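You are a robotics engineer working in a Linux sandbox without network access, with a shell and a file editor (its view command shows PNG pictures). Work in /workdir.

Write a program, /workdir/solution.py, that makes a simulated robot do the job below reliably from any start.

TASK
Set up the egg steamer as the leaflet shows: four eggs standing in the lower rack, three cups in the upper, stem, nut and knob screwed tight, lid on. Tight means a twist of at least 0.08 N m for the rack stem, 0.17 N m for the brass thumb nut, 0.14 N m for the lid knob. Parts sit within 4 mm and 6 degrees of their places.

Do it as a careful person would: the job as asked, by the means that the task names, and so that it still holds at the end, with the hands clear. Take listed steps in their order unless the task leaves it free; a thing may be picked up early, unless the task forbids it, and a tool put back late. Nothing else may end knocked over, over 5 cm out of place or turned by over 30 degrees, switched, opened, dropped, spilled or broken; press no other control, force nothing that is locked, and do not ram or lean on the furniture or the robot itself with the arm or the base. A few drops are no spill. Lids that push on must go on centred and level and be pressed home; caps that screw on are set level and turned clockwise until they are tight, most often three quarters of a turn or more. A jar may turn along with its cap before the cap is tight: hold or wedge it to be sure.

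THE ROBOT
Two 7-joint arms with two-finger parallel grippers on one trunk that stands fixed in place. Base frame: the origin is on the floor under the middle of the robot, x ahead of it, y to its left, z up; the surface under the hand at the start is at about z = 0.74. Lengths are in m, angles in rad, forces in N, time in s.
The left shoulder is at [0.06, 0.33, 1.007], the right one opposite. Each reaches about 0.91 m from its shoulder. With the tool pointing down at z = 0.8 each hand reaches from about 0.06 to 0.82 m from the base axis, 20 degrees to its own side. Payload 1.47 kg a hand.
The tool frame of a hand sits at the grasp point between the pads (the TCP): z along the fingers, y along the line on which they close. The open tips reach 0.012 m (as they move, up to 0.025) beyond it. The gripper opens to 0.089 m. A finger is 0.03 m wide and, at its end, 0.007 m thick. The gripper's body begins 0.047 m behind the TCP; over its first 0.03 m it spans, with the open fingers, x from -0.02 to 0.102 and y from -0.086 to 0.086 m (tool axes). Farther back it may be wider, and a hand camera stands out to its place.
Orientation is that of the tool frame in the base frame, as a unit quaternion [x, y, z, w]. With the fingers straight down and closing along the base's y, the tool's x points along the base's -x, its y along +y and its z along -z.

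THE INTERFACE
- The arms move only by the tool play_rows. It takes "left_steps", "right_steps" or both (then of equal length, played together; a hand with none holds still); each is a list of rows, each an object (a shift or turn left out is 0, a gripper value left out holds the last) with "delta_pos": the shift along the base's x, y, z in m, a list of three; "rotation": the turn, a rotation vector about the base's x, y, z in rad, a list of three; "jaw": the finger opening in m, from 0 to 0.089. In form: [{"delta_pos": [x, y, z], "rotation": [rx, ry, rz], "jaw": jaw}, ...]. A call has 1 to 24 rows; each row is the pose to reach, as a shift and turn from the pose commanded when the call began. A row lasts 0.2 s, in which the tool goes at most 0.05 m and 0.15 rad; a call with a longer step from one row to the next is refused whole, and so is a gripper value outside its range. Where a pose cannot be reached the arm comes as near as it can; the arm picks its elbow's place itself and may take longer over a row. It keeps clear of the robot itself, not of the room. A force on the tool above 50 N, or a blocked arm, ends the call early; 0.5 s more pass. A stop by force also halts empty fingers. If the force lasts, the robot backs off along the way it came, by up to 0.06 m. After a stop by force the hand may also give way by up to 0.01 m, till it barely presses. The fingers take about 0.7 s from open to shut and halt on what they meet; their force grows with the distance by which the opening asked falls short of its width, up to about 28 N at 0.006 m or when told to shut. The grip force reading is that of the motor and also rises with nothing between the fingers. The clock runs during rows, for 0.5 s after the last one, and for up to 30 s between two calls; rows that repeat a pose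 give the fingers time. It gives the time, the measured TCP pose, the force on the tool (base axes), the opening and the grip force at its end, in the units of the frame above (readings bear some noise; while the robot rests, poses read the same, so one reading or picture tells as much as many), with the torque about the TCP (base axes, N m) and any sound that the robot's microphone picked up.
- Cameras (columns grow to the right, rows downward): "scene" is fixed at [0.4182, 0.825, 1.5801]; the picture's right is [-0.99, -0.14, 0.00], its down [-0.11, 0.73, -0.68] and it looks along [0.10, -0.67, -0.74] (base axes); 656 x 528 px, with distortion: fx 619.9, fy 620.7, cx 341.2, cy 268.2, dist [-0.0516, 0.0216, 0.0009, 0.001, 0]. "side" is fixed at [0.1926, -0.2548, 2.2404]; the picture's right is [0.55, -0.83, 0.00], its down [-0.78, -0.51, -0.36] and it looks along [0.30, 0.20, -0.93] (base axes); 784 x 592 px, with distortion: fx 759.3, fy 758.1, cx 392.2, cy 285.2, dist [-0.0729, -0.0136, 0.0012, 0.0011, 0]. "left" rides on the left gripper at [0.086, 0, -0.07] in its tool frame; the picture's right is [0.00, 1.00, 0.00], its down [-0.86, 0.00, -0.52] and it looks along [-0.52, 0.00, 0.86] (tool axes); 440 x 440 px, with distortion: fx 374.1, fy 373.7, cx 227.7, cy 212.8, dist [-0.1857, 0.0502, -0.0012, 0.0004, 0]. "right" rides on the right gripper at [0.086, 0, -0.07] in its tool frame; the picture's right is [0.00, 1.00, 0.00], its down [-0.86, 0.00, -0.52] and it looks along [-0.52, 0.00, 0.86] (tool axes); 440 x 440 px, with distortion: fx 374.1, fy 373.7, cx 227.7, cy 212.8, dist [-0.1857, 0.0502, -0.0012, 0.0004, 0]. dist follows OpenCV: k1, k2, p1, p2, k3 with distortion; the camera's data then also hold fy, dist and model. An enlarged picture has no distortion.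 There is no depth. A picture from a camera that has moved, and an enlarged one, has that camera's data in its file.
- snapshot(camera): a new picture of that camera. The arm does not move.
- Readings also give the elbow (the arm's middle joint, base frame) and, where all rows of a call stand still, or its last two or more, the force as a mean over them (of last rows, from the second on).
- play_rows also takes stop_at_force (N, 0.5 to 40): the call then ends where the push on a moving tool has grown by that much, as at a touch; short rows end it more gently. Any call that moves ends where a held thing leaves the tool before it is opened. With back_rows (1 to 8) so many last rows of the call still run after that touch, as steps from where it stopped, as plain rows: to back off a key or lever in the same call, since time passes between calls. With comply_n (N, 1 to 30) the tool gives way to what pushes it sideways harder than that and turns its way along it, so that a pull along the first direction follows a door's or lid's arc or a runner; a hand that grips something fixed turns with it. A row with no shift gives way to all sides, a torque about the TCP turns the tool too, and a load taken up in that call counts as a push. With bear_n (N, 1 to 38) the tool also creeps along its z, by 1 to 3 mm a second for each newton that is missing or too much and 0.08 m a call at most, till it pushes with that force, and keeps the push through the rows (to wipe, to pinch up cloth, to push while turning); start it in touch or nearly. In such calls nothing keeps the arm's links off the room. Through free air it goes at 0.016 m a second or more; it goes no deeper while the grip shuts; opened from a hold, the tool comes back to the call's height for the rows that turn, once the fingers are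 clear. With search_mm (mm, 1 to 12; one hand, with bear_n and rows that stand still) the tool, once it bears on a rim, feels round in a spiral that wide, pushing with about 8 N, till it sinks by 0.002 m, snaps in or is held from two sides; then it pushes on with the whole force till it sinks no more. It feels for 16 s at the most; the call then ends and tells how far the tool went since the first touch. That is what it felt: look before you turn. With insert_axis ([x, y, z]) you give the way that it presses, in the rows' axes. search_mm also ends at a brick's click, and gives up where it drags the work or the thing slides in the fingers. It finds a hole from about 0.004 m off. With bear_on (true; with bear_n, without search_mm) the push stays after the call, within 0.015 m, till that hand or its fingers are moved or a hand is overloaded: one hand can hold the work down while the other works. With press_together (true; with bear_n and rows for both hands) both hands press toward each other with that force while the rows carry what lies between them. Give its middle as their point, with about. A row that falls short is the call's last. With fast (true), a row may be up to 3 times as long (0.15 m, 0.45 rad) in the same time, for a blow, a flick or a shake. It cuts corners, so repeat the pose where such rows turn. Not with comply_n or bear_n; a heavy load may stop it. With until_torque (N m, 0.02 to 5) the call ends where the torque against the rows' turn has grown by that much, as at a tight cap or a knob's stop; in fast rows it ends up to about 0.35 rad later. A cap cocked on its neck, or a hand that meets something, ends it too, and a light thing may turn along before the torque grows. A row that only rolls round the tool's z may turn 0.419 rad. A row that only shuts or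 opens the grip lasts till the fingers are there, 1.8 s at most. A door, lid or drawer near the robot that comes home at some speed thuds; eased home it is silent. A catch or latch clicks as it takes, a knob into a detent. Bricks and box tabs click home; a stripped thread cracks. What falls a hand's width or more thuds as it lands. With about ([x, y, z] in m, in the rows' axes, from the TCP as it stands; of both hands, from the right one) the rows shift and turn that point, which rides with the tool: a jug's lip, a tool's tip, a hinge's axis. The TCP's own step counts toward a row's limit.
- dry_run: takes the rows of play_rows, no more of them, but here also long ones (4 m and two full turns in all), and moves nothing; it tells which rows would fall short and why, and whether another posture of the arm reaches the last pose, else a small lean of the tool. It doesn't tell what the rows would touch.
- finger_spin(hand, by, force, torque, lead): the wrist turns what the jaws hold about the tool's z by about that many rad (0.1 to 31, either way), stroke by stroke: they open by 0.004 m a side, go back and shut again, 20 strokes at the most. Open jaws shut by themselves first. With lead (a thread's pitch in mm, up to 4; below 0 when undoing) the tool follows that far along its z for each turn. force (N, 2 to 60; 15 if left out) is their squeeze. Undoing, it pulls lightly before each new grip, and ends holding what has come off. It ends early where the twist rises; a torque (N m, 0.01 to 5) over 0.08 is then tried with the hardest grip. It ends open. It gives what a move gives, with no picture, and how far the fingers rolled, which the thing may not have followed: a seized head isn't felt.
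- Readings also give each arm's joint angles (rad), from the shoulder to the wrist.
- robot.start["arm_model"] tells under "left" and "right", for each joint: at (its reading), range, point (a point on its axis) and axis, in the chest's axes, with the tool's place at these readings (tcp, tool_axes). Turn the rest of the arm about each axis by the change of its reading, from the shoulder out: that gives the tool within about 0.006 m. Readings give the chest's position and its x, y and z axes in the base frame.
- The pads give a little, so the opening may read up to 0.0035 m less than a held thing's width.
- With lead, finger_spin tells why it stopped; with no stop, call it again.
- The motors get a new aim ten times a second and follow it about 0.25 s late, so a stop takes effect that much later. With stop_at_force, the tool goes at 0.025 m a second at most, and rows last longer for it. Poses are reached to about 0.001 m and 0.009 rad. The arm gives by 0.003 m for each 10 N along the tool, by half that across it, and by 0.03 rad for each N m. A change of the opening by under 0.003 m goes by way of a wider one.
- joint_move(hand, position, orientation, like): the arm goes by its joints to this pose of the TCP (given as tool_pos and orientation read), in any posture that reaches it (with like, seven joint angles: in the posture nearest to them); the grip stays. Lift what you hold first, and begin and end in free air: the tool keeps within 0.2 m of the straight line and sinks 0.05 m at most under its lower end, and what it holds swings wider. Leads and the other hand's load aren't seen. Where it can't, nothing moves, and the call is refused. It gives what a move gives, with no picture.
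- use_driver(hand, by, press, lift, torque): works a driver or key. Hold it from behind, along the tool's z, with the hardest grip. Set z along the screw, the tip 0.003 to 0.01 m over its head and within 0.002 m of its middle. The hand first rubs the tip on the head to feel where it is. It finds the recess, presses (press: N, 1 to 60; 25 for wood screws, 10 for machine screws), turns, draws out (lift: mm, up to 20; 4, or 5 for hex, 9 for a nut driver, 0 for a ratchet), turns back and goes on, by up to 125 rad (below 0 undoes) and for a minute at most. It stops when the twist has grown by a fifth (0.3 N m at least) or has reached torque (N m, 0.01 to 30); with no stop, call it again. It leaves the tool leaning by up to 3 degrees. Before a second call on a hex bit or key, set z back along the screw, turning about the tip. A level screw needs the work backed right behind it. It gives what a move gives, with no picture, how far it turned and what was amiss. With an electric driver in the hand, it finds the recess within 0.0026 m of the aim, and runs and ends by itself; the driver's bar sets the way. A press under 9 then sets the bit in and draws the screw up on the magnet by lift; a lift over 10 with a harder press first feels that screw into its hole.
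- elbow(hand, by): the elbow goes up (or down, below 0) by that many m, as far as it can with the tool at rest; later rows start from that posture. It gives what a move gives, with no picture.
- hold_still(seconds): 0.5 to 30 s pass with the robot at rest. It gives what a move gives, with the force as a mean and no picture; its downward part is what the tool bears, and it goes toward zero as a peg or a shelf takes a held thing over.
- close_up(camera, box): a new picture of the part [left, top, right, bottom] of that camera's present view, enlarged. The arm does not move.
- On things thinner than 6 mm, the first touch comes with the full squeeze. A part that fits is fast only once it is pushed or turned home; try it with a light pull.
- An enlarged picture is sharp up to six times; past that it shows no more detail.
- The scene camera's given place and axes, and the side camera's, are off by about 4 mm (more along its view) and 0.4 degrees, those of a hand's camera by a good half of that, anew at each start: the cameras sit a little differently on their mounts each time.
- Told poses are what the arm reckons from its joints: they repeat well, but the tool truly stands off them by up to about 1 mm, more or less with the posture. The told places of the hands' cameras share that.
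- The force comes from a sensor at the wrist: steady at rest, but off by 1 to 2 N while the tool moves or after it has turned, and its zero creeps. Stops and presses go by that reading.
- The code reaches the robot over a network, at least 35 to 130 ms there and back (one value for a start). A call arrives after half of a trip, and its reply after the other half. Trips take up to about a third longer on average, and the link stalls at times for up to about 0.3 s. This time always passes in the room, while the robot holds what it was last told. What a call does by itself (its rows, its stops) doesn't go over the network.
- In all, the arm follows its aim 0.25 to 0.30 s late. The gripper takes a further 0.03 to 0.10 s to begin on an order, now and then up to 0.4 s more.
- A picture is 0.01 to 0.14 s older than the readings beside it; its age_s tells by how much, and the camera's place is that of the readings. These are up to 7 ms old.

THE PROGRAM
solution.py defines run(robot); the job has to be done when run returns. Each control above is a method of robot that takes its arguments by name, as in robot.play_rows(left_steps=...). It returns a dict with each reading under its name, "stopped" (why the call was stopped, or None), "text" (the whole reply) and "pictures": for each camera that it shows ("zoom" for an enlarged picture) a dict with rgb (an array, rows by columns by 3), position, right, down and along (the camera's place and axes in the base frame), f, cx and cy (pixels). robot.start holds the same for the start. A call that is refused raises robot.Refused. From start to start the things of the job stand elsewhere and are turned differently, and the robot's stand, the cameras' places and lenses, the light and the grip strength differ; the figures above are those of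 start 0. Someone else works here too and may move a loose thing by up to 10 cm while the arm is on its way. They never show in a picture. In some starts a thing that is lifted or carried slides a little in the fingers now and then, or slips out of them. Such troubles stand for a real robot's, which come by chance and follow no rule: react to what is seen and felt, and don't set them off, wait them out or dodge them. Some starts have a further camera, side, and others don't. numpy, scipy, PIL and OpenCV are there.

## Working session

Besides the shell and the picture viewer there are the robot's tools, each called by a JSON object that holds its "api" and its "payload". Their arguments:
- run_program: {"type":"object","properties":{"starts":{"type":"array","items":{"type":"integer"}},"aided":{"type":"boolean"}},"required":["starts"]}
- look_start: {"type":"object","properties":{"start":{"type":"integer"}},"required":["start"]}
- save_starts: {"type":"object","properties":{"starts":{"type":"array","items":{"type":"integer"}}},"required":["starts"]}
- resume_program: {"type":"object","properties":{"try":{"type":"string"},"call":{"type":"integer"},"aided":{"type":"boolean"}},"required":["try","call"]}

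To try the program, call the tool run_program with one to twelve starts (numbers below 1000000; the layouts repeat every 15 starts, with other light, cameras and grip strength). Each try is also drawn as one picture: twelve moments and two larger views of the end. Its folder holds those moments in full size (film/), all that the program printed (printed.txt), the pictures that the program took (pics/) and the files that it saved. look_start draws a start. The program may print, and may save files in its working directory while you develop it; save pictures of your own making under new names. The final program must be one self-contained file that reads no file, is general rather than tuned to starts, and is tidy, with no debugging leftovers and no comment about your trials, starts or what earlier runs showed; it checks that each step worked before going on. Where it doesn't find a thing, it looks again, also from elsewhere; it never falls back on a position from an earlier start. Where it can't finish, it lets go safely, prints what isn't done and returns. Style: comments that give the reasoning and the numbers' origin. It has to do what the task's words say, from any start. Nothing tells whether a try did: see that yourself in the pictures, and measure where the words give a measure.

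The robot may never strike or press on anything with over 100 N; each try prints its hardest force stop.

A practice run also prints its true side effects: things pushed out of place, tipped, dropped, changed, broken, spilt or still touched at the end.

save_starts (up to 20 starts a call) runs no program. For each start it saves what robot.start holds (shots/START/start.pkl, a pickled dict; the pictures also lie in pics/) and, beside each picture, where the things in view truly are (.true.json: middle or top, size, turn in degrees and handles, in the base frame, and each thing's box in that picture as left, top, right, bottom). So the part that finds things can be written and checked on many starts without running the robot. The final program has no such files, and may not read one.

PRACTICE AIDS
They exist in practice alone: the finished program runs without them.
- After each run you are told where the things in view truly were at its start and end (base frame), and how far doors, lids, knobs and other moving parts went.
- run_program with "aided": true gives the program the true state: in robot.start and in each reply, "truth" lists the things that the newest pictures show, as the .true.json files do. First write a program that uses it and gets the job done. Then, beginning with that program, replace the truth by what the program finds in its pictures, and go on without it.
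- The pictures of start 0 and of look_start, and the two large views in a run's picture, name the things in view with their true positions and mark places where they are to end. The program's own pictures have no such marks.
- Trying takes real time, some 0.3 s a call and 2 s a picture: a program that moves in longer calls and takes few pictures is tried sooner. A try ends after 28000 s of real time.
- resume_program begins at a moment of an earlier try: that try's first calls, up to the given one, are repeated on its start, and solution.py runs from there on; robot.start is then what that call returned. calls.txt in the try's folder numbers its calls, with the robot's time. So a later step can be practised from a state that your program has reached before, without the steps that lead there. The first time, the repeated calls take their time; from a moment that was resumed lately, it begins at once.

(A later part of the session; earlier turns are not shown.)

```bash
cd /workdir && cat dev/src/00_head.py dev/src/12_parts.py dev/src/30_arm.py
```

```text
import functools
import itertools

import cv2
import numpy as np
from scipy.spatial.transform import Rotation

MM = 1e-3
DEG = np.pi / 180
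UP = np.array([0.0, 0.0, 1.0])


def unit(v):
    return v / np.maximum(np.linalg.norm(v, axis=-1, keepdims=True), 1e-12)


def turn(rotation_vector):
    return Rotation.from_rotvec(rotation_vector).as_matrix()


def turn_of(matrix):
    return Rotation.from_matrix(matrix).as_rotvec()


def wrap(angle, period=2 * np.pi):
    return (angle + period / 2) % period - period / 2


def level(heading):
    """The level unit vector with this heading."""
    return np.stack([np.cos(heading), np.sin(heading), 0 * heading], -1)


def heading_of(v):
    return np.arctan2(v[1], v[0])


def angle_between(a, b):
    return np.arctan2(np.linalg.norm(np.cross(a, b)), np.dot(a, b))


def swing(a, b):
    """The shortest turn that takes direction a to direction b."""
    axis = np.cross(a, b)
    if np.linalg.norm(axis) < 1e-9:
        axis = np.cross(a, [0.6, 0.8, 0.1])
    return turn(unit(axis) * angle_between(a, b))


class Pose:
    """A place p and an orientation R (its axes are the columns)."""

    def __init__(self, p, R=None):
        self.p = np.array(p, float)
        self.R = np.eye(3) if R is None else np.array(R, float)

    def __matmul__(self, other):
        return Pose(self.p + self.R @ other.p, self.R @ other.R)

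    def inverse(self):
        return Pose(-self.R.T @ self.p, self.R.T)

    def out(self, points):
        return np.asarray(points) @ self.R.T + self.p

    def into(self, points):
        return (np.asarray(points) - self.p) @ self.R

    def shifted(self, by):
        return Pose(self.p + by, self.R)

    def turned(self, R, about=None):
        about = self.p if about is None else about
        return Pose(about + R @ (self.p - about), R @ self.R)

    def toward(self, other, share):
        return Pose(self.p + share * (other.p - self.p), turn(share * turn_of(other.R @ self.R.T)) @ self.R)

    @property
    def axis(self):
        return self.R[:, 2]

    @property
    def tilt(self):
        return angle_between(self.axis, UP)

    @property
    def yaw(self):
        return heading_of((swing(self.axis, UP) @ self.R)[:, 0])


def upright(p, yaw=0.0):
    return Pose(p, turn(UP * yaw))


def ramp(value, low, high):
    return np.clip((value - low) / (high - low), 0, 1)


def grid(*axes):
    """All combinations of the values, as rows."""
    return np.stack(np.meshgrid(*axes, indexing="ij"), -1).reshape(-1, len(axes))


def span(half, step):
    """Values from -half to half that include zero."""
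    return np.arange(-round(half / step), round(half / step) + 1) * step
class Grip:
    """Where a part is held: across `width`, round the point `height` up its axis (or as far out as `wall`), which lies
    one of `depths` behind the fingertips; the deeper the better. The hand stays above `floor`, to clear the part's own
    plate. gentle: it is not to be squeezed hard."""

    def __init__(self, width, height, depths, wall=0, floor=-np.inf, gentle=False):
        self.width, self.height, self.depths, self.wall = width * MM, height * MM, np.array(depths) * MM, wall * MM
        self.floor, self.gentle = floor * MM, gentle


def egg_outline():
    """44 by 56 mm and widest 25.5 mm above the blunt end; the pointed half is slimmer than an ellipse."""
    low, high = np.linspace(0, np.pi / 2, 8), np.linspace(0, np.pi / 2, 9)[1:]
    return np.r_[np.c_[22 * np.sin(low), 25.5 - 25.5 * np.cos(low)],
                 np.c_[22 * np.cos(high) * (1 - 0.06 * np.sin(high)), 25.5 + 30.7 * np.sin(high)]].round(3)


def stud(foot, top):
    """An M6 stud with its chamfer."""
    return [(3, foot), (3, top - 1), (2, top), (0, top)]


HANDLES = ([[(side * x, -13, 42), (side * x, 13, 42)] for side in (-1, 1) for x in (117.5, 123.5)]
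           + [[(side * 93, y, 42), (side * 112, y, 42)] for side in (-1, 1) for y in (-29.5, -23.5, 23.5, 29.5)])

POT = Shape("pot", [(0, 0), (84, 0), (89, 8), (90.3, 52), (87.8, 52), (87, 5), (0, 5)], wires=HANDLES, folds=2,
            skip=(1, 2, 5))
EGG_RACK = Shape("egg rack", [(0, 12), (83, 12), (83, 15), (7.9, 15), (7.9, 40)] + stud(40, 51),
                 holes=(4, 51, 17.2, 15, 45), folds=4, skip=(1,), grip=Grip(16, 30, (10, 7, 4, 1), floor=17))
STEM = Shape("stem", [(0, 0), (7.4, 0), (7.4, 51.8)] + stud(51.8, 77), tint="grey", rests=(90,),
             grip=Grip(14.8, 38, (14, 9, 5, 3)))
EGG = Shape("egg", egg_outline(), tint="brown", rests=(35, 65, 100), grip=Grip(44, 25.5, (13, 11, 8.5, 6), gentle=True))
RING = Shape("ring", [(83.7, 0), (86.5, 0), (86.5, 6), (90.3, 6), (90.3, 78), (87.8, 78), (87.8, 10.5), (83.7, 10.5)],
             skip=(0, 1, 2), grip=Grip(2.5, 64, (15, 10), wall=89, floor=40))
CUP_RACK = Shape("cup rack", [(3.5, 0), (83, 0), (83, 3), (9, 3), (9, 16), (4.5, 16), (3.5, 15)],
                 holes=(3, 49, 24.1, 3, 0), folds=3, skip=(0, 1, 6), grip=Grip(18, 11, (6, 4.5, 3, 1.5), floor=4.5))
NUT = Shape("nut", [(4, 0), (12.1, 0), (12.9, 0.8), (12.9, 12.3), (12.2, 13), (3.7, 13), (3.3, 12.3), (3.3, 0.7)],
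            skip=(0, 1, 4, 6, 7), tint="yellow", rests=(90,), grip=Grip(26, 8.5, (6.5, 5, 3.5, 2)))
CUP = Shape("cup", [(0, 0), (19.2, 0), (24.2, 15.5), (27, 15.5), (27, 24.6), (24.5, 24.6), (18, 2.5), (0, 2.5)],
            tint="yellow", rests=(63, 180), grip=Grip(54, 21.5, (10, 4, 3, 2, 1)))
LID = Shape("lid", [(0, 0), (84, 0), (84, 6), (91.8, 6), (91.8, 9.7), (84.2, 9.7), (84.1, 9.6), (60, 17.5), (30, 23),
                    (11.7, 24.5), (11.7, 31)] + stud(31, 42), skip=(1, 2, 3, 6),
            grip=Grip(23.4, 29, (3.5, 2.5, 1.5), floor=24.8))
KNOB = Shape("knob", [(0, 0), (10.8, 0), (10.8, 12), (17.9, 16), (17.9, 23.2), (17.5, 24.6), (16.5, 25.6), (15.1, 26),
                      (0, 26)], skip=(2, 3), tint="black", rests=(66, 180), grip=Grip(35.8, 19.5, (11, 8, 6, 4)))

# What stands about them: the rings on the egg tray, the trays and the leaflet.
EGG_HOLDER = Shape("egg holder", [(17.3, 0), (20.3, 0), (20.3, 12.5), (17.3, 12.5)], skip=(0,), tint="grey")
TRAY_FLOOR = 4 * MM
TRAY = Board("tray", [(-163, -158, 4), (163, -158, 4), (163, 158, 4), (-163, 158, 4)],
             [[(x, -152, 10), (x, 152, 10)] for x in (-164, -161, 161, 164)]
             + [[(-157, y, 10), (157, y, 10)] for y in (-159, -156, 156, 159)])
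LEAFLET = Board("leaflet", [(-30, -212, 5), (-30, 212, 5), (155, 212, 260), (155, -212, 260)],
                [[(-30, -212, 5), (-30, 212, 5)]] + [[(-30, y, 5), (44, y, 107)] for y in (-212, 212)])
# ---------------------------------------------------------------------------------------------------------------
# The arms.
# ---------------------------------------------------------------------------------------------------------------

class Setback(Exception):
    """A step went wrong in a way that a fresh look and another go may mend."""


class Failure(Exception):
    """The job can't be finished."""


OPEN = 0.089
ROW_SHIFT, ROW_TURN = 0.047, 0.14  # a little under what a row may do
# Where a hand's camera sits on the tool, as the robot's description gives it.
CAMERA = Pose([0.0857, 0, -0.0699],
              Rotation.from_matrix([[0, -0.8557, -0.5175], [1, 0, 0], [0, -0.5175, 0.8557]]).as_matrix())
STRAIGHT_DOWN = np.arcsin(0.5175)  # with this lean of the tool its camera looks straight down


def tool_axes(heading, lean=0.0):
    """The tool pointing down with its camera toward `heading`, then leaning its fingers that way."""
    return turn(UP * heading) @ turn([0, -lean, 0]) @ np.diag([1.0, -1.0, -1.0])


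def tool_heading(pose):
    return heading_of((swing(pose.axis, -UP) @ pose.R)[:, 0])


def tip_reach(width):
    """How far the fingertips stand beyond the TCP. They swing on links 55 mm long, which lie 35.5 mm out and 42 mm
    forward when the hand is open and the tips 12 mm beyond it."""
    return 0.012 + np.sqrt(0.055 ** 2 - (0.0355 - (OPEN - width) / 2) ** 2) - 0.042


class Pads:
    """The edges of the two pads that the hand's camera sees sharply: their tips and their far sides."""
    middle = np.zeros(3)

    def __init__(self, width):
        tip, sides = tip_reach(width), (-width / 2, width / 2)
        self.points = np.array([[x * MM, y, tip - 1 * MM] for y in sides for x in np.linspace(-10, 10, 14)]
                               + [[-15 * MM, y, tip - z * MM] for y in sides for z in np.linspace(6, 28, 14)])

    def edges(self, *_):
        return self.points, np.repeat(np.eye(3)[[0, 2]], 28, 0)


class Arm:
    def __init__(self, robot, side):
        self.robot, self.side, self.sign = robot, side, 1 if side == "left" else -1
        start = robot.start
        chest = Pose(start["chest position"], np.transpose(start["chest axes"]))
        self.shoulder = chest.out(start["arm_model"][side]["point"][1])
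        self.mount, self.wood, self.parked = Pose(np.zeros(3)), None, False
        self.load = None  # what it holds, posed in the tool's frame
        self.read(start)

    def read(self, reply):
        def reading(name):
            return np.array(reply[f"{self.side}_{name}"], float)

        self.pose = Pose(reading("tool_pos"), Rotation.from_quat(reading("orientation")).as_matrix())
        self.force, self.torque, self.joints = reading("force"), reading("ft_torque"), reading("joint angles")
        self.width, self.squeeze = float(reading("gripper_width")), float(reading("gripper_force"))
        self.elbow = reading("elbow")
        return reply

    def call(self, control, **arguments):
        try:
            return self.read(getattr(self.robot, control)(**arguments))
        except self.robot.Refused as refusal:
            raise Setback(f"{control} was refused: {refusal}") from refusal

    def bearing(self, point):
        return heading_of(point - self.shoulder)

    def posture(self, pose):
        """With the elbow up: the stretch from shoulder to wrist, and about the angles of the last three joints (twist,
        bend, roll). By the arm model the wrist lies 247 mm behind the TCP and 76 mm beside the tool's axis, the links
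        span 298 and 351 mm, and the forearm's axis dips 0.22 rad below its link."""
        way = pose.out([0, 0, -0.247]) - self.shoulder
        way -= 0.076 * unit(way - (way @ pose.axis) * pose.axis)
        stretch, bearing = np.linalg.norm(way), heading_of(way)
        dip = np.arccos(min((stretch ** 2 + 0.351 ** 2 - 0.298 ** 2) / (2 * 0.351 * stretch), 1))
        dip += 0.22 - np.arcsin(way[2] / stretch)
        x, y, z = (np.cos(dip) * level(bearing) - np.sin(dip) * UP) @ pose.R
        hinge = unit(pose.R @ [y, -x, 0])
        return stretch, np.arccos(np.clip(hinge @ level(bearing + np.pi / 2), -1, 1)), np.arccos(z), np.arctan2(y, x)

    def roll(self, pose):
        """Zero with the camera turned away from the shoulder, and growing anticlockwise."""
        return self.posture(pose)[3]

    def sweep(self, a, b):
        """The move from a to b as a function of its share. The hand turns the way round that its last joint can, and
        keeps its lean relative to itself, so a thing that is upright at both ends is upright between them."""
        change = tool_heading(b) - tool_heading(a)
        rough = self.roll(b) - self.roll(a) + self.bearing(b.p) - self.bearing(a.p)
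        change = rough + wrap(change - rough)
        unturned = b.turned(turn(-UP * change))
        return lambda share: a.toward(unturned, share).turned(turn(UP * change * share))

    def paced(self, a, b, shift=ROW_SHIFT):
        """The rows' poses from a to b. The first and last steps are halved, which eases the start and the stop."""
        sweep, count = self.sweep(a, b), 1
        while True:
            shares = np.r_[0, (np.arange(count - 1) + 0.5) / max(count - 1, 1), 1]
            poses = [sweep(share) for share in shares]
            size = max(max(np.linalg.norm(q.p - p.p) / shift, np.linalg.norm(turn_of(q.R @ p.R.T)) / ROW_TURN)
                       for p, q in zip(poses, poses[1:]))
            if size <= 1:
                return poses[1:]
            count = max(count + 1, int((count - 1) * size))

    def rows(self, poses, jaw=None):
        return [{"delta_pos": (pose.p - self.pose.p).tolist(), "rotation": turn_of(pose.R @ self.pose.R.T).tolist(),
                 **({} if jaw is None else {"jaw": float(np.clip(jaw, 0, OPEN))})} for pose in poses]

    def play(self, rows, **options):
        return self.call("play_rows", **{self.side + "_steps": rows}, **options)

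    def move(self, *stops, jaw=None, shift=ROW_SHIFT, **options):
        """Goes through the poses. Gives why it was stopped, or None."""
        poses = [pose for a, b in zip((self.pose,) + stops, stops) for pose in self.paced(a, b, shift)]
        while True:
            stopped = self.play(self.rows(poses[:24], jaw), **options)["stopped"]
            if stopped or len(poses) <= 24:
                return stopped
            poses = self.paced(self.pose, poses[24], shift) + poses[25:]

    def grip(self, width):
        self.play([{"jaw": float(np.clip(width, 0, OPEN))}])

    def lower(self, goal, entry, force):
        """Goes down till it touches, 4 mm past the goal at most, and gives how far above the goal that was. A stop takes
        a quarter of a second, so the rows shorten to 2 mm where the parts begin to engage and to 1 mm at the end."""
        now = self.pose.p[2] - goal.p[2]
        heights = np.r_[np.arange(now - 0.04, entry + 4 * MM, -0.04), np.arange(entry + 4 * MM, 3.5 * MM, -2 * MM),
                        np.arange(3, -5, -1) * MM]
        poses = [goal.shifted(UP * height) for height in heights if height < now]
        while poses and not self.play(self.rows(poses[:24]), stop_at_force=force)["stopped"]:
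            poses = poses[24:]
        return self.pose.p[2] - goal.p[2]

    def off(self, pose):
        """How far the tool is from the pose; 1 degree counts as 1 mm."""
        return max(np.linalg.norm(pose.p - self.pose.p), np.linalg.norm(turn_of(pose.R @ self.pose.R.T)) * MM / DEG)

    def unfold(self, pose):
        """Goes by the joints into the plain posture, elbow up and wrist straight, which has room to all sides."""
        like = [-self.bearing(pose.p), 0, 0, 2.0, 0, 1.2, 0]
        self.call("joint_move", hand=self.side, position=pose.p.tolist(), like=like,
                  orientation=Rotation.from_matrix(pose.R).as_quat().tolist())

    def raise_elbow(self):
        """Turns of the hand swing the elbow aside, where it stays, and more turns would take it to the wall."""
        aside = (self.elbow - self.shoulder) @ level(self.bearing(self.pose.out([0, 0, -0.247])) + np.pi / 2)
        if abs(aside) > 0.07:
            self.call("elbow", hand=self.side, by=0.2)

    def grips(self, shape):
        """Whether the opening is that of the part. The pads give by up to 3.5 mm, and nothing is thinner than the ring."""
        return max(shape.grip.width - 3.5 * MM, 1 * MM) < self.width < shape.grip.width + 3 * MM

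    def view_of(self, picture):
        """The picture's own place for the camera wanders by a millimetre with the posture, the tool's reading does not;
        its axes are the finer ones. So the camera is hung on the tool's place and the picture's axes."""
        view = View(picture, self.wood)
        view.side = self.side
        view.tool = Pose(self.pose.p, view.told.R @ CAMERA.R.T)
        view.told = view.tool @ CAMERA
        view.camera = view.told @ self.mount
        return view

    def look(self):
        view = self.view_of(self.robot.snapshot(camera=self.side)["pictures"][self.side])
        for box, _ in finger_boxes(self.width):
            view.block(view.tool.out(grid(*(box + np.sign(box - box[:, ::-1]) * MM))))
        return view

    def calibrate(self, picture):
        """The camera sits some millimetres off its nominal place. The pads are at a known place in the tool, so their
        edges in one picture with the hand open tell by how much."""
        view, pads = self.view_of(picture), Pads(self.width)
        edges = Edges(view, pads, view.tool, 30)
        trials = np.array(list(itertools.product(np.arange(-8, 8.1, 0.75), np.arange(-6, 6.1, 0.4),
                                                 np.arange(-11, 11.1, 0.75)))) * MM @ CAMERA.R
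        slopes = np.stack([edges.moved(view.tool, view.told @ Pose(1e-4 * way)) for way in np.eye(3)], 1) / 1e-4
        table = edges.support(np.arange(-30, 30.1, 0.5)[:, None] * np.ones(edges.count), 1.5)
        index = np.clip(((trials @ slopes.T + 30) * 2).round().astype(int), 0, 120)
        self.mount = Pose(trials[table[index, np.arange(edges.count)].mean(1).argmax()])
        for reach, widths in ((5, (2, 2, 1.5)), (3, (1, 1, 0.8))):
            view.camera = view.told @ self.mount
            edges = Edges(view, pads, view.tool, reach)
            self.mount = settle(lambda mount: [(edges, edges.moved(view.tool, view.told @ mount))], self.mount,
                                lambda mount, step: mount.shifted(step), np.full(3, 5 * MM), widths)[0]
```

```bash
cd /workdir && cat dev/src/40_job.py
```

```text
# ---------------------------------------------------------------------------------------------------------------
# The job.
# ---------------------------------------------------------------------------------------------------------------

CRUISE = TABLE + 0.09  # above the tallest loose thing, wherever someone may have put it
# A chamfer takes a part from about 1.5 mm off, so these tries leave no gap out to 5 mm.
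POKES = [np.zeros(3)] + [radius * MM * level(heading * DEG) for radius, step in ((2, 60), (4, 40))
                         for heading in np.arange(0, 360, step)]
TIGHT = {STEM: 0.08, NUT: 0.17, KNOB: 0.14}


def viewpoint(point, distance, axes):
    """The tool's pose that has the point in the middle of its camera's picture."""
    return Pose(point - axes @ (CAMERA.p + distance * CAMERA.axis), axes)


class Job:
    def __init__(self, robot):
        self.arms = [Arm(robot, side) for side in ("left", "right")]
        for arm in self.arms:
            arm.calibrate(robot.start["pictures"][arm.side])
        self.scene = Scene()
        self.built = []  # the pot, and all that has its place in it
        self.tight = []
        self.lost = {}  # for a kind of part: the one that has gone missing, as it was last seen

    # Moving -----------------------------------------------------------------------------------------------------

    def carried(self, arm, opening):
        """Points on the hand and its load, in the tool's frame."""
        points = hand_points(round(arm.width, 2), round(opening, 2))[0]
        return np.vstack([points, arm.load.pose.out(arm.load.shape.skin(0.01))]) if arm.load else points

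    def go(self, arm, *stops, **options):
        stopped = arm.move(*stops, **options)
        if stopped:
            raise Setback(stopped)

    def travel(self, arm, goal, opening=None):
        """Goes to the goal, or as far above it as is clear of everything. It leaves straight upward and flies no higher
        than it must, so that what slips doesn't fall far."""
        relief, points = self.scene.relief(), self.carried(arm, opening or arm.width)
        path = [arm.pose] + arm.paced(arm.pose, goal, 0.04)
        needed = np.array([pose.p[2] + relief.lack(pose.out(points), WIDE) for pose in path])
        for k, pose in enumerate(path):
            if min(np.linalg.norm((pose.p - end.p)[:2]) for end in (arm.pose, goal)) > 0.06:
                needed[k] = max(needed[k], pose.p[2] + CRUISE - pose.out(points)[:, 2].min())
        end = goal.shifted(UP * max(needed[-1] - goal.p[2], 0))
        needed = np.max([needed, np.r_[needed[1:], 0], np.r_[0, needed[:-1]]], 0)
        needed = np.minimum(np.maximum.accumulate(needed), np.maximum.accumulate(needed[::-1])[::-1])
        path = [pose.shifted(UP * max(height - pose.p[2], 0)) for pose, height in zip(path, needed)]
        arm.parked = False
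        if path[0].p[2] > arm.pose.p[2] + 3 * MM:
            self.go(arm, path[0], shift=0.02)
        self.go(arm, *path[1:], end, jaw=opening)
        arm.raise_elbow()
        if arm.off(end) > 3 * MM:
            self.go(arm, end)
        if arm.off(end) > 3 * MM:
            raise Setback(f"the {arm.side} arm falls short")

    def station(self, arm):
        """Where an idle hand waits: out of the other's way, with the pot in its view."""
        return Pose([0.50, arm.sign * 0.33, 1.0], tool_axes(arm.sign * 110 * DEG, -25 * DEG))

    def other(self, arm):
        return self.arms[1 - self.arms.index(arm)]

    def park(self, arm):
        if not arm.parked:
            self.travel(arm, self.station(arm), OPEN)
            if abs(arm.joints[2]) > 1.5 or arm.joints[5] < 0:  # the shoulder or the wrist has gone over
                arm.unfold(self.station(arm))
            arm.parked = True

    # Looking ----------------------------------------------------------------------------------------------------

    def overview(self, shift=0.0):
        """Pictures of the whole table from 0.4 m above it, each hand taking its own side."""
        views = []
        for arm in self.arms:
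            for k, (x, y, lean) in enumerate(((0.50, 0.45, 22), (0.62, 0.42, 43), (0.62, 0.14, 43), (0.50, 0.09, 22),
                                              (0.54, 0.27, 22))):
                pose = Pose([x + shift, arm.sign * (y - shift), 1.075], tool_axes(0, lean * DEG))
                if k == 0 and not arm.parked:
                    arm.unfold(pose)
                else:
                    self.go(arm, pose, jaw=OPEN)
                views.append(arm.look())
            self.go(arm, self.station(arm))
            arm.parked = True
            views.append(arm.look())
        return views

    def survey(self):
        views = self.overview()
        mounts = self.scene.survey(views)
        for arm in self.arms:
            arm.mount = mounts[arm.side]
            arm.wood = np.median([view.wood for view in views if view.side == arm.side], 0)
        pot = self.find(POT)
        pot.pose = upright(pot.pose.p, wrap(pot.pose.yaw, np.pi))
        self.built.append(pot)

    def look_at(self, arm, thing, like, views=(), distance=None):
        """A close view of the thing with the tool turned about `like` that, and from another side than `views`."""
        self.park(self.other(arm))
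        relief, shape, points = self.scene.relief(), thing.shape, self.carried(arm, OPEN)
        others = [other for other in self.scene.besides(thing) if other.apart(thing) < 0.2]
        top = thing.pose.out(shape.skin(shape.radius / 2))
        top = top[top[:, 2] > thing.middle[2]]

        def cost(pose):
            sight = pose.R @ CAMERA.axis
            alike = sum(10 * ramp(-angle_between(sight, view.camera.axis), -40 * DEG, -20 * DEG) for view in views)
            return 0.3 * strain(arm, pose) + np.linalg.norm(turn_of(pose.R @ like.T)) + alike

        def hindrance(pose):
            hidden = np.any([other.shape.hides(other.pose.into(top), other.pose.into(pose.out(CAMERA.p)))
                             for other in others], 0) if shape.radius < 0.05 else 0
            return 4 * np.mean(hidden) + max(relief.lack(pose.out(points), WIDE), 0) / 0.01

        poses = [viewpoint(thing.middle, distance or 0.15 + 1.3 * shape.radius, tool_axes(heading, lean * DEG))
                 for heading in HEADINGS for lean in (0, 15, 30, 45)]
        poses = sorted(((cost(pose), pose) for pose in poses), key=lambda pair: pair[0])[:24]
        self.travel(arm, min(poses, key=lambda pair: pair[0] + hindrance(pair[1]))[1], OPEN)
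        return arm.look()

    def look_round(self, thing):
        """Two views of all that lies within some 15 cm of the thing."""
        arm = self.arms[int(thing.middle[1] < 0)]
        views = []
        for _ in range(2):
            views.append(self.look_at(arm, thing, tool_axes(arm.bearing(thing.middle), STRAIGHT_DOWN), views, 0.34))
        return views

    def find(self, shape):
        """A loose part of this kind. One that has gone missing is sought where it was last seen, then everywhere."""
        wanted = {shape: NEEDED[shape]}
        if shape in self.lost:
            lost = self.lost.pop(shape)
            self.scene.take_in(self.look_round(lost), wanted, near=lost.middle, lying=True)
        for shift in (0.04, -0.03, None):
            loose = [thing for thing in self.scene.all(shape) if thing not in self.built]
            if loose:
                return min(loose, key=lambda thing: thing.pose.tilt + sum(map(thing.apart, self.built[:1])))
            if shift is None:
                raise Failure(f"the {shape.name} is nowhere to be seen")
            for arm in self.arms if self.built else ():
                self.park(arm)
            self.scene.take_in(self.overview(shift), wanted, 0.25, lying=True)

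    def lose(self, thing):
        self.lost[thing.shape] = thing
        self.scene.things = self.scene.besides(thing)

    def follow_pot(self):
        """Finds the pot again after someone has moved it. What is in it has gone along."""
        pot, views = self.built[0], self.look_round(self.built[0])
        found = max((self.scene.standing(POT, pose, views) for pose in self.scene.spots(POT, views, [], 4, pot.middle)),
                    key=lambda thing: thing.score, default=Thing(POT, pot.pose))
        if found.score > FOUND:
            moved = upright(found.pose.p, pot.pose.yaw + wrap(found.pose.yaw - pot.pose.yaw, np.pi)) @ pot.pose.inverse()
            for thing in self.built:
                thing.pose = moved @ thing.pose

    def examine(self, arm, thing, like):
        """Looks closely where the thing was last seen, and puts its pose right."""
        views = [self.look_at(arm, thing, like)]
        found = self.scene.refit(thing, views)
        if thing.shape is EGG or found.pose.tilt > 10 * DEG or found.score < SURE:
            views.append(self.look_at(arm, thing, like, views))
            found = self.scene.refit(thing, views)
        if found.score < FOUND:
            self.follow_pot() if thing in self.built else self.lose(thing)
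            raise Setback(f"the {thing.shape.name} isn't where it was")
        thing.pose, thing.score = found.pose, found.score
        return views

    def check_hold(self, arm, view):
        """The pads centre a part between them, so the picture has only to tell where it sits along them. That shows
        well across the line of sight, and not along it: a small shift is put down to the take, a large one to a slide,
        which goes downward."""
        shape, pose, closing = arm.load.shape, view.tool @ arm.load.pose, view.tool.R[:, 1]

        def fitted(pose, way, priors):
            way = unit(way - (way @ closing) * closing)
            return fit(shape, pose, [view], priors, axes=np.transpose([way, closing, np.cross(way, closing)]))

        across = np.cross(closing, pose.out(UP * shape.grip.height) - view.camera.p)
        found = fitted(pose, across, (1.5, 0.7, 0, 0.5, 0.7, 0.5))
        poses = [pose.turned(turn(closing * angle), view.tool.p) for angle in span(15 * DEG, 3 * DEG)]
        poses = best_match(shape, poses, -np.arange(0, 20.1, 1.5)[:, None] * MM * UP, [view], 1.5 * MM, keep=3)
        slid = max((fitted(pose, UP, (3, 0.7, 0, 0.7, 3, 0.7)) for pose in poses), key=lambda thing: thing.score)
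        if slid.score > found.score + 0.1 or (slid.score > found.score - 0.05 and
                                              pose.out(shape.middle)[2] - slid.middle[2] > 2.5 * MM):
            found = slid
        if found.score < 0.25:
            raise Setback(f"the {shape.name} isn't in the hand as it should be")
        arm.load.pose = view.tool.inverse() @ found.pose

    def sits(self, arm, thing, place):
        """Looks whether the part is on its place, with a third of the task's 4 mm and 6 degrees to spare."""
        views, shape = self.examine(arm, thing, arm.pose.R), thing.shape
        if shape.radius > 0.05:
            thing.pose = fit(shape, thing.pose, views, (2, 2, 1, 2, 2, 1), self.scene.besides(thing)).pose
            self.recheck(place.on, views)
        off = np.linalg.norm((thing.middle - place.pose.out(shape.middle))[:2])
        turned = abs(wrap(thing.pose.yaw - place.pose.yaw, 2 * np.pi / shape.folds)) if shape.folds else 0
        return off < 2.7 * MM and max(thing.pose.tilt, turned) < 4 * DEG

    def recheck(self, thing, views, held=()):
        """Puts right, by a millimetre or two, a thing that the views show in part."""
        found = fit(thing.shape, thing.pose, views, (2, 2, 0, 0, 0, 1), self.scene.besides(thing) + list(held))
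        if found.score > FOUND:
            thing.pose = found.pose

    # Handling ---------------------------------------------------------------------------------------------------

    def stops(self, thing, relief):
        """Places to stand the thing for a better hold: a free holder for an egg, else the bare table near the robot."""
        holders = [Place(holder, UP * 3 * MM) for holder in self.scene.all(EGG_HOLDER) if thing.shape is EGG
                   and all(egg.apart(holder) > 0.03 for egg in self.scene.all(EGG))]
        bare = (relief.heights < TABLE + MM) & self.scene.known
        clear = cv2.distanceTransform(bare.astype(np.uint8), cv2.DIST_L2, 3) * CELL - thing.shape.radius
        spots = grid(np.arange(0.34, 0.7, 0.01), span(0.5, 0.01), [TABLE])
        spots = spots[clear[cells(spots)] > 0.015]
        merit = np.minimum(clear[cells(spots)], 0.05) - 0.05 * np.linalg.norm(spots - self.built[0].pose.p, axis=1)
        merit -= 0.02 * np.linalg.norm(spots - thing.middle, axis=1)
        return holders + [Place(Thing(None, Pose(spot)), np.zeros(3)) for spot in spots[np.argsort(-merit)[:1]]]

    def choose(self, thing, place, handled):
        """The plan for the thing: straight to its place or, where that is far more awkward, to a stop on the way. A cloth
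        is soft and its height is a guess, so the hand may come closer to it if nothing else will do."""
        for clutter in (1.0, 0.5, 0.1):
            relief = self.scene.relief([thing], clutter)
            plan = plan_move(self.arms, thing, place, relief, True)
            if not plan or (plan.cost > 6 and not handled):
                for stop in self.stops(thing, relief):
                    better = plan_move(self.arms, thing, stop, relief, False, plan.cost - 3.5 if plan else np.inf)
                    if better:
                        return better
            if plan:
                return plan
        raise Setback(f"no hold for the {thing.shape.name}")

    def clasp(self, arm, shape, opening):
        """Shuts the fingers on a part. An egg gets about 15 N, as 5 mm less is asked than its width reads."""
        arm.grip(shape.grip.width - 6.5 * MM if shape.grip.gentle else 0)
        if not arm.grips(shape):
            arm.grip(max(opening, arm.width + 4 * MM))
            raise Setback(f"the fingers missed the {shape.name}")

    def take(self, plan, wary):
        arm, thing = plan.arm, plan.thing
        self.park(self.other(arm))
        self.travel(arm, plan.take, plan.take_opening)
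        found = fit(thing.shape, thing.pose, [arm.look()], (3, 3, 0, 0, 0, 0), self.scene.besides(thing))
        if wary and (found.score < 0.2 or found.apart(thing) > 4 * MM):
            raise Setback(f"the {thing.shape.name} has moved")
        self.go(arm, plan.take, stop_at_force=3)
        self.clasp(arm, thing.shape, plan.take_opening)
        arm.load = Thing(thing.shape, arm.pose.inverse() @ thing.pose)
        self.scene.things.remove(thing)

    def aimed(self, plan):
        """The tool's pose that sets the part on its place, now that it is known how it sits in the hand."""
        held, folds = plan.arm.load.pose, plan.thing.shape.folds
        pose = plan.put @ held
        pose = pose.turned(swing(pose.axis, plan.aim.axis))
        if folds:
            pose = pose.turned(turn(UP * wrap(plan.place.pose.yaw - pose.yaw, 2 * np.pi / folds)))
        return Pose(plan.place.pose.p + plan.rest, pose.R) @ held.inverse()

    def touch(self, arm, tool, entry, force):
        """Lowers the load from a little above where it may engage. Gives how far above `tool` it came to rest."""
        above = tool.shifted(UP * max(entry + 4 * MM, arm.pose.p[2] - tool.p[2]))
        self.go(arm, Pose([*arm.pose.p[:2], above.p[2]], arm.pose.R), above, shift=0.01)
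        height = arm.lower(tool, entry, force)
        if not arm.grips(arm.load.shape):
            raise Setback(f"the {arm.load.shape.name} has slipped")
        return height

    def put(self, plan):
        """Sets the part down by feel. Where it lands on a rim or a stud, it is lifted and tried again a little aside:
        sliding it about would drag the loose racks along."""
        arm, thing, place = plan.arm, plan.thing, plan.place
        self.travel(arm, plan.put.shifted(UP * (place.entry + 0.035)))
        view = arm.look()
        self.check_hold(arm, view)
        if place.on.shape:
            self.recheck(place.on, [view], [Thing(thing.shape, view.tool @ arm.load.pose)])
        tool, top, sink = self.aimed(plan), place.entry, place.entry - place.thread
        if 0 < sink < 5 * MM:  # heights are only good to a millimetre or two, so feel the stud's top first
            top = self.touch(arm, tool.shifted(6 * MM * tool.R[:, 1]), top, 4)
        enough = top - sink + (min(sink / 2, 3 * MM) or 3 * MM)
        for aside in POKES if sink else POKES[:1]:
            height = self.touch(arm, tool.shifted(aside), top, 2.5 if thing.shape.grip.gentle else 4)
            if enough < height < top - 1.5 * MM:  # on the chamfer, or rubbing
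                height = arm.lower(tool.shifted(aside), top, 6)
            if height < enough:
                return self.release(plan, place.pose.p[2] + plan.rest[2] + place.thread)
        raise Setback(f"the {thing.shape.name} doesn't go down")

    def release(self, plan, height):
        arm, thing = plan.arm, plan.thing
        pose = arm.pose @ arm.load.pose
        arm.grip(plan.put_opening)
        thing.pose, arm.load = Pose([*pose.p[:2], height], pose.R), None
        self.scene.things.append(thing)

    def set_down(self, arm):
        """Stands what the hand still holds on a free spot. What it has lost will be sought."""
        thing, relief, plans = Thing(arm.load.shape, arm.pose @ arm.load.pose), self.scene.relief(), []
        if not arm.grips(thing.shape):
            arm.load = None
            return self.lose(thing)
        righted = thing.pose.turned(swing(thing.pose.axis, UP)) if thing.pose.tilt < 30 * DEG else thing.pose
        for stop in self.stops(thing, relief):
            pose = righted.shifted(stop.pose.p - [*righted.p[:2], thing.shape.lowest(righted)])
            tools = [pose.turned(turn(UP * heading)) @ arm.load.pose.inverse() for heading in HEADINGS]
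            cost, gaps = costs([arm], tools, thing.shape.grip.width, relief)
            k = cost.argmin()
            plans.append(Plan(cost[0, k], arm, thing, stop, (arm.pose, tools[k]), (0, gaps[k])))
        self.put(min(plans, key=lambda plan: plan.cost))

    def recover(self):
        for arm in self.arms:
            if arm.load:
                self.set_down(arm)

    def bring(self, shape, place):
        """Brings a part to its place, by way of a stop if need be, and again if it doesn't sit right."""
        thing, handled, doubt = None, False, False
        for attempt in range(8):
            try:
                self.recover()
                if thing not in self.scene.things:
                    thing = self.find(shape)
                plan = self.choose(thing, place, handled)
                if doubt or shape.radius > 0.05:  # a large part hides its place from the camera
                    self.examine(plan.arm, place.on, plan.put.R)
                self.examine(plan.arm, thing, plan.take.R)
                plan = self.choose(thing, place, handled)
                self.take(plan, wary=attempt < 4)
                doubt = True
                self.put(plan)
                handled, doubt = True, False
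                if plan.place is place and self.sits(plan.arm, thing, place):
                    thing.place = place
                    self.built.append(thing)
                    return thing
            except Setback as setback:
                print("Trying again:", setback)
        raise Failure(f"the {shape.name} can't be brought to its place")

    # Screwing ---------------------------------------------------------------------------------------------------

    def press(self, arm, newtons):
        """Pressing on a part keeps its base from turning along. The arm is springy: aiming 1 mm too low pushes with
        1.15 N, and pushes straight down if the aim also lies a third of that nearer to the shoulder."""
        way = (-UP - level(arm.bearing(arm.pose.p)) / 3) * newtons / 1.15 * MM
        arm.play([{"delta_pos": (way * share).tolist()} for share in (0.5, 1)])

    def stroke(self, arm, shape, start, opening, newtons):
        """Turns the part down its thread by 220 degrees, and tells whether it may have met its seat. It runs at under
        0.03 N m, and the sensor's zero drifts by up to 0.1 as the hand turns."""
        self.go(arm, start)
        self.clasp(arm, shape, opening)
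        self.press(arm, newtons)
        stopped = arm.play([{"rotation": [0, 0, -0.16 * k]} for k in range(1, 25)], until_torque=0.12)["stopped"]
        twist = arm.torque[2]
        if not stopped:
            self.press(arm, -newtons)
        arm.grip(opening)
        return stopped or twist - arm.torque[2] > 0.06

    def tighten(self, arm, shape, start, opening, newtons):
        """Turns on in steps of 2 degrees, till the twist is half as much again as the task asks or has stopped growing.
        Gives the twist, read against the sensor's zero in the same posture."""
        self.go(arm, start)
        aim, twists = arm.torque[2] + 1.5 * TIGHT[shape], []
        self.clasp(arm, shape, opening)
        self.press(arm, newtons)
        while len(twists) < 30:
            arm.play([{"rotation": [0, 0, -0.04]}])
            twists.append(arm.torque[2])
            if twists[-1] > aim or len(twists) - np.argmax(twists) > 8:
                break
        self.press(arm, -newtons)
        arm.grip(opening)
        return max(twists) - arm.torque[2]

    def straighten(self, arm, part, tool, opening):
        """Lifts what the part is screwed to just clear by it, and sets it down on its place."""
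        base = part.place.on
        tool = tool.shifted((base.pose.p - tool.p) * [1, 1, 0])
        self.travel(arm, tool, opening)
        self.go(arm, tool, stop_at_force=3)
        self.clasp(arm, part.shape, opening)
        yaw = wrap(base.place.pose.yaw - base.pose.yaw, 2 * np.pi / base.shape.folds) if base.shape.folds else 0
        shift = (self.built[0].pose.p - base.pose.p) * [1, 1, 0]
        goal = tool.turned(turn(UP * yaw)).shifted(shift)
        self.go(arm, tool.shifted(UP * 7 * MM), goal.shifted(UP * 7 * MM), shift=2 * MM)
        arm.lower(goal, 0, 3)
        arm.grip(opening)
        base.pose = base.pose.turned(turn(UP * yaw)).shifted(shift)

    def drive(self, arm, shape, tool, opening):
        """Runs the part down and tightens it. Where the twist stays too low, the base turns along: press harder."""
        self.travel(arm, tool(1.9), opening)
        self.go(arm, tool(1.9), stop_at_force=4)
        newtons = 7
        for _ in range(24):  # twice what the longest thread takes
            if self.stroke(arm, shape, tool(1.9), opening, newtons):
                twist = self.tighten(arm, shape, tool(0.8), opening, newtons)
                if twist > (1.25 if newtons < 12 else 1.1) * TIGHT[shape]:
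                    return self.tight.append(shape)
                newtons += 3 * (twist > 0.05)
                if newtons > 16:
                    break
        raise Failure(f"the {shape.name} doesn't get tight")

    def screw(self, part):
        shape, base, pot = part.shape, part.place.on, self.built[0]
        hold, opening = holds(shape, [0.0])[0][2], shape.grip.width + 14 * MM

        def tool(arm, roll):
            """On the pot's axis, as the part works its way onto the axis that it is turned about."""
            return upright([*pot.pose.p[:2], part.place.pose.p[2]], arm.bearing(pot.pose.p) + roll) @ hold

        arm = min(self.arms, key=lambda arm: strain(arm, tool(arm, 0)) + 0.5 * arm.parked)
        for attempt in range(5):
            try:
                self.park(self.other(arm))
                if shape not in self.tight:
                    if attempt:
                        self.examine(arm, base, tool(arm, 0).R)
                    self.drive(arm, shape, functools.partial(tool, arm), opening)
                sits = self.sits(arm, base, base.place)
                part.pose = part.place.pose
                if sits:
                    return
                self.straighten(arm, part, tool(arm, 0), opening)
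            except Setback as setback:
                print("Trying again:", setback)
        raise Failure(f"the {shape.name} can't be screwed on as it should be")

    def assemble(self):
        """The leaflet's steps. The heights follow from the parts' outlines; an egg sinks 9.6 mm into its hole."""
        pot = self.built[0]
        rack = self.bring(EGG_RACK, Place(pot, UP * 5 * MM))
        stem = self.bring(STEM, Place(rack, UP * 40.5 * MM, entry=11, thread=3))
        self.screw(stem)
        for hole in EGG_RACK.hole_centres():
            self.bring(EGG, Place(rack, hole - UP * 9.6 * MM))
        ring = self.bring(RING, Place(pot, UP * 46 * MM, entry=6))
        upper = self.bring(CUP_RACK, Place(stem, UP * 51.8 * MM, entry=25, facing=pot))
        self.screw(self.bring(NUT, Place(upper, UP * 16 * MM, entry=9.5, thread=6.5)))
        for hole in CUP_RACK.hole_centres():
            self.bring(CUP, Place(upper, hole - UP * 15.5 * MM))
        lid = self.bring(LID, Place(ring, UP * 72 * MM, entry=6))
        self.screw(self.bring(KNOB, Place(lid, UP * 31 * MM, entry=11, thread=3)))

    def retire(self):
        """Lets go of whatever is held, on the table if it can, else on what is below it, and takes the hands away."""
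        for arm in self.arms:
            for step in (self.set_down, self.give_up_load, self.park):
                try:
                    if arm.load or step == self.park:
                        step(arm)
                except Setback as setback:
                    print("While letting go:", setback)

    def give_up_load(self, arm):
        arm.move(arm.pose.shifted(UP * (TABLE - 0.005 - arm.load.shape.lowest(arm.pose @ arm.load.pose))), shift=2 * MM,
                 stop_at_force=3)
        arm.grip(arm.width + 2 * GAPS[0])
        arm.load = None

    def undone(self):
        missing = {shape: count - sum(thing.shape is shape for thing in self.built) for shape, count in NEEDED.items()}
        return ([f"{count} {shape.name} to be put in place" for shape, count in missing.items() if count and shape is not POT]
                + [f"the {shape.name} to be screwed tight" for shape in TIGHT if shape not in self.tight])


def run(robot):
    job = Job(robot)
    try:
        job.survey()
        job.assemble()
        print("The steamer is set up.")
    except (Setback, Failure) as failure:
        print(f"Stopped, as {failure}. Not done:", "; ".join(job.undone()) or "the last check")
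    job.retire()
```

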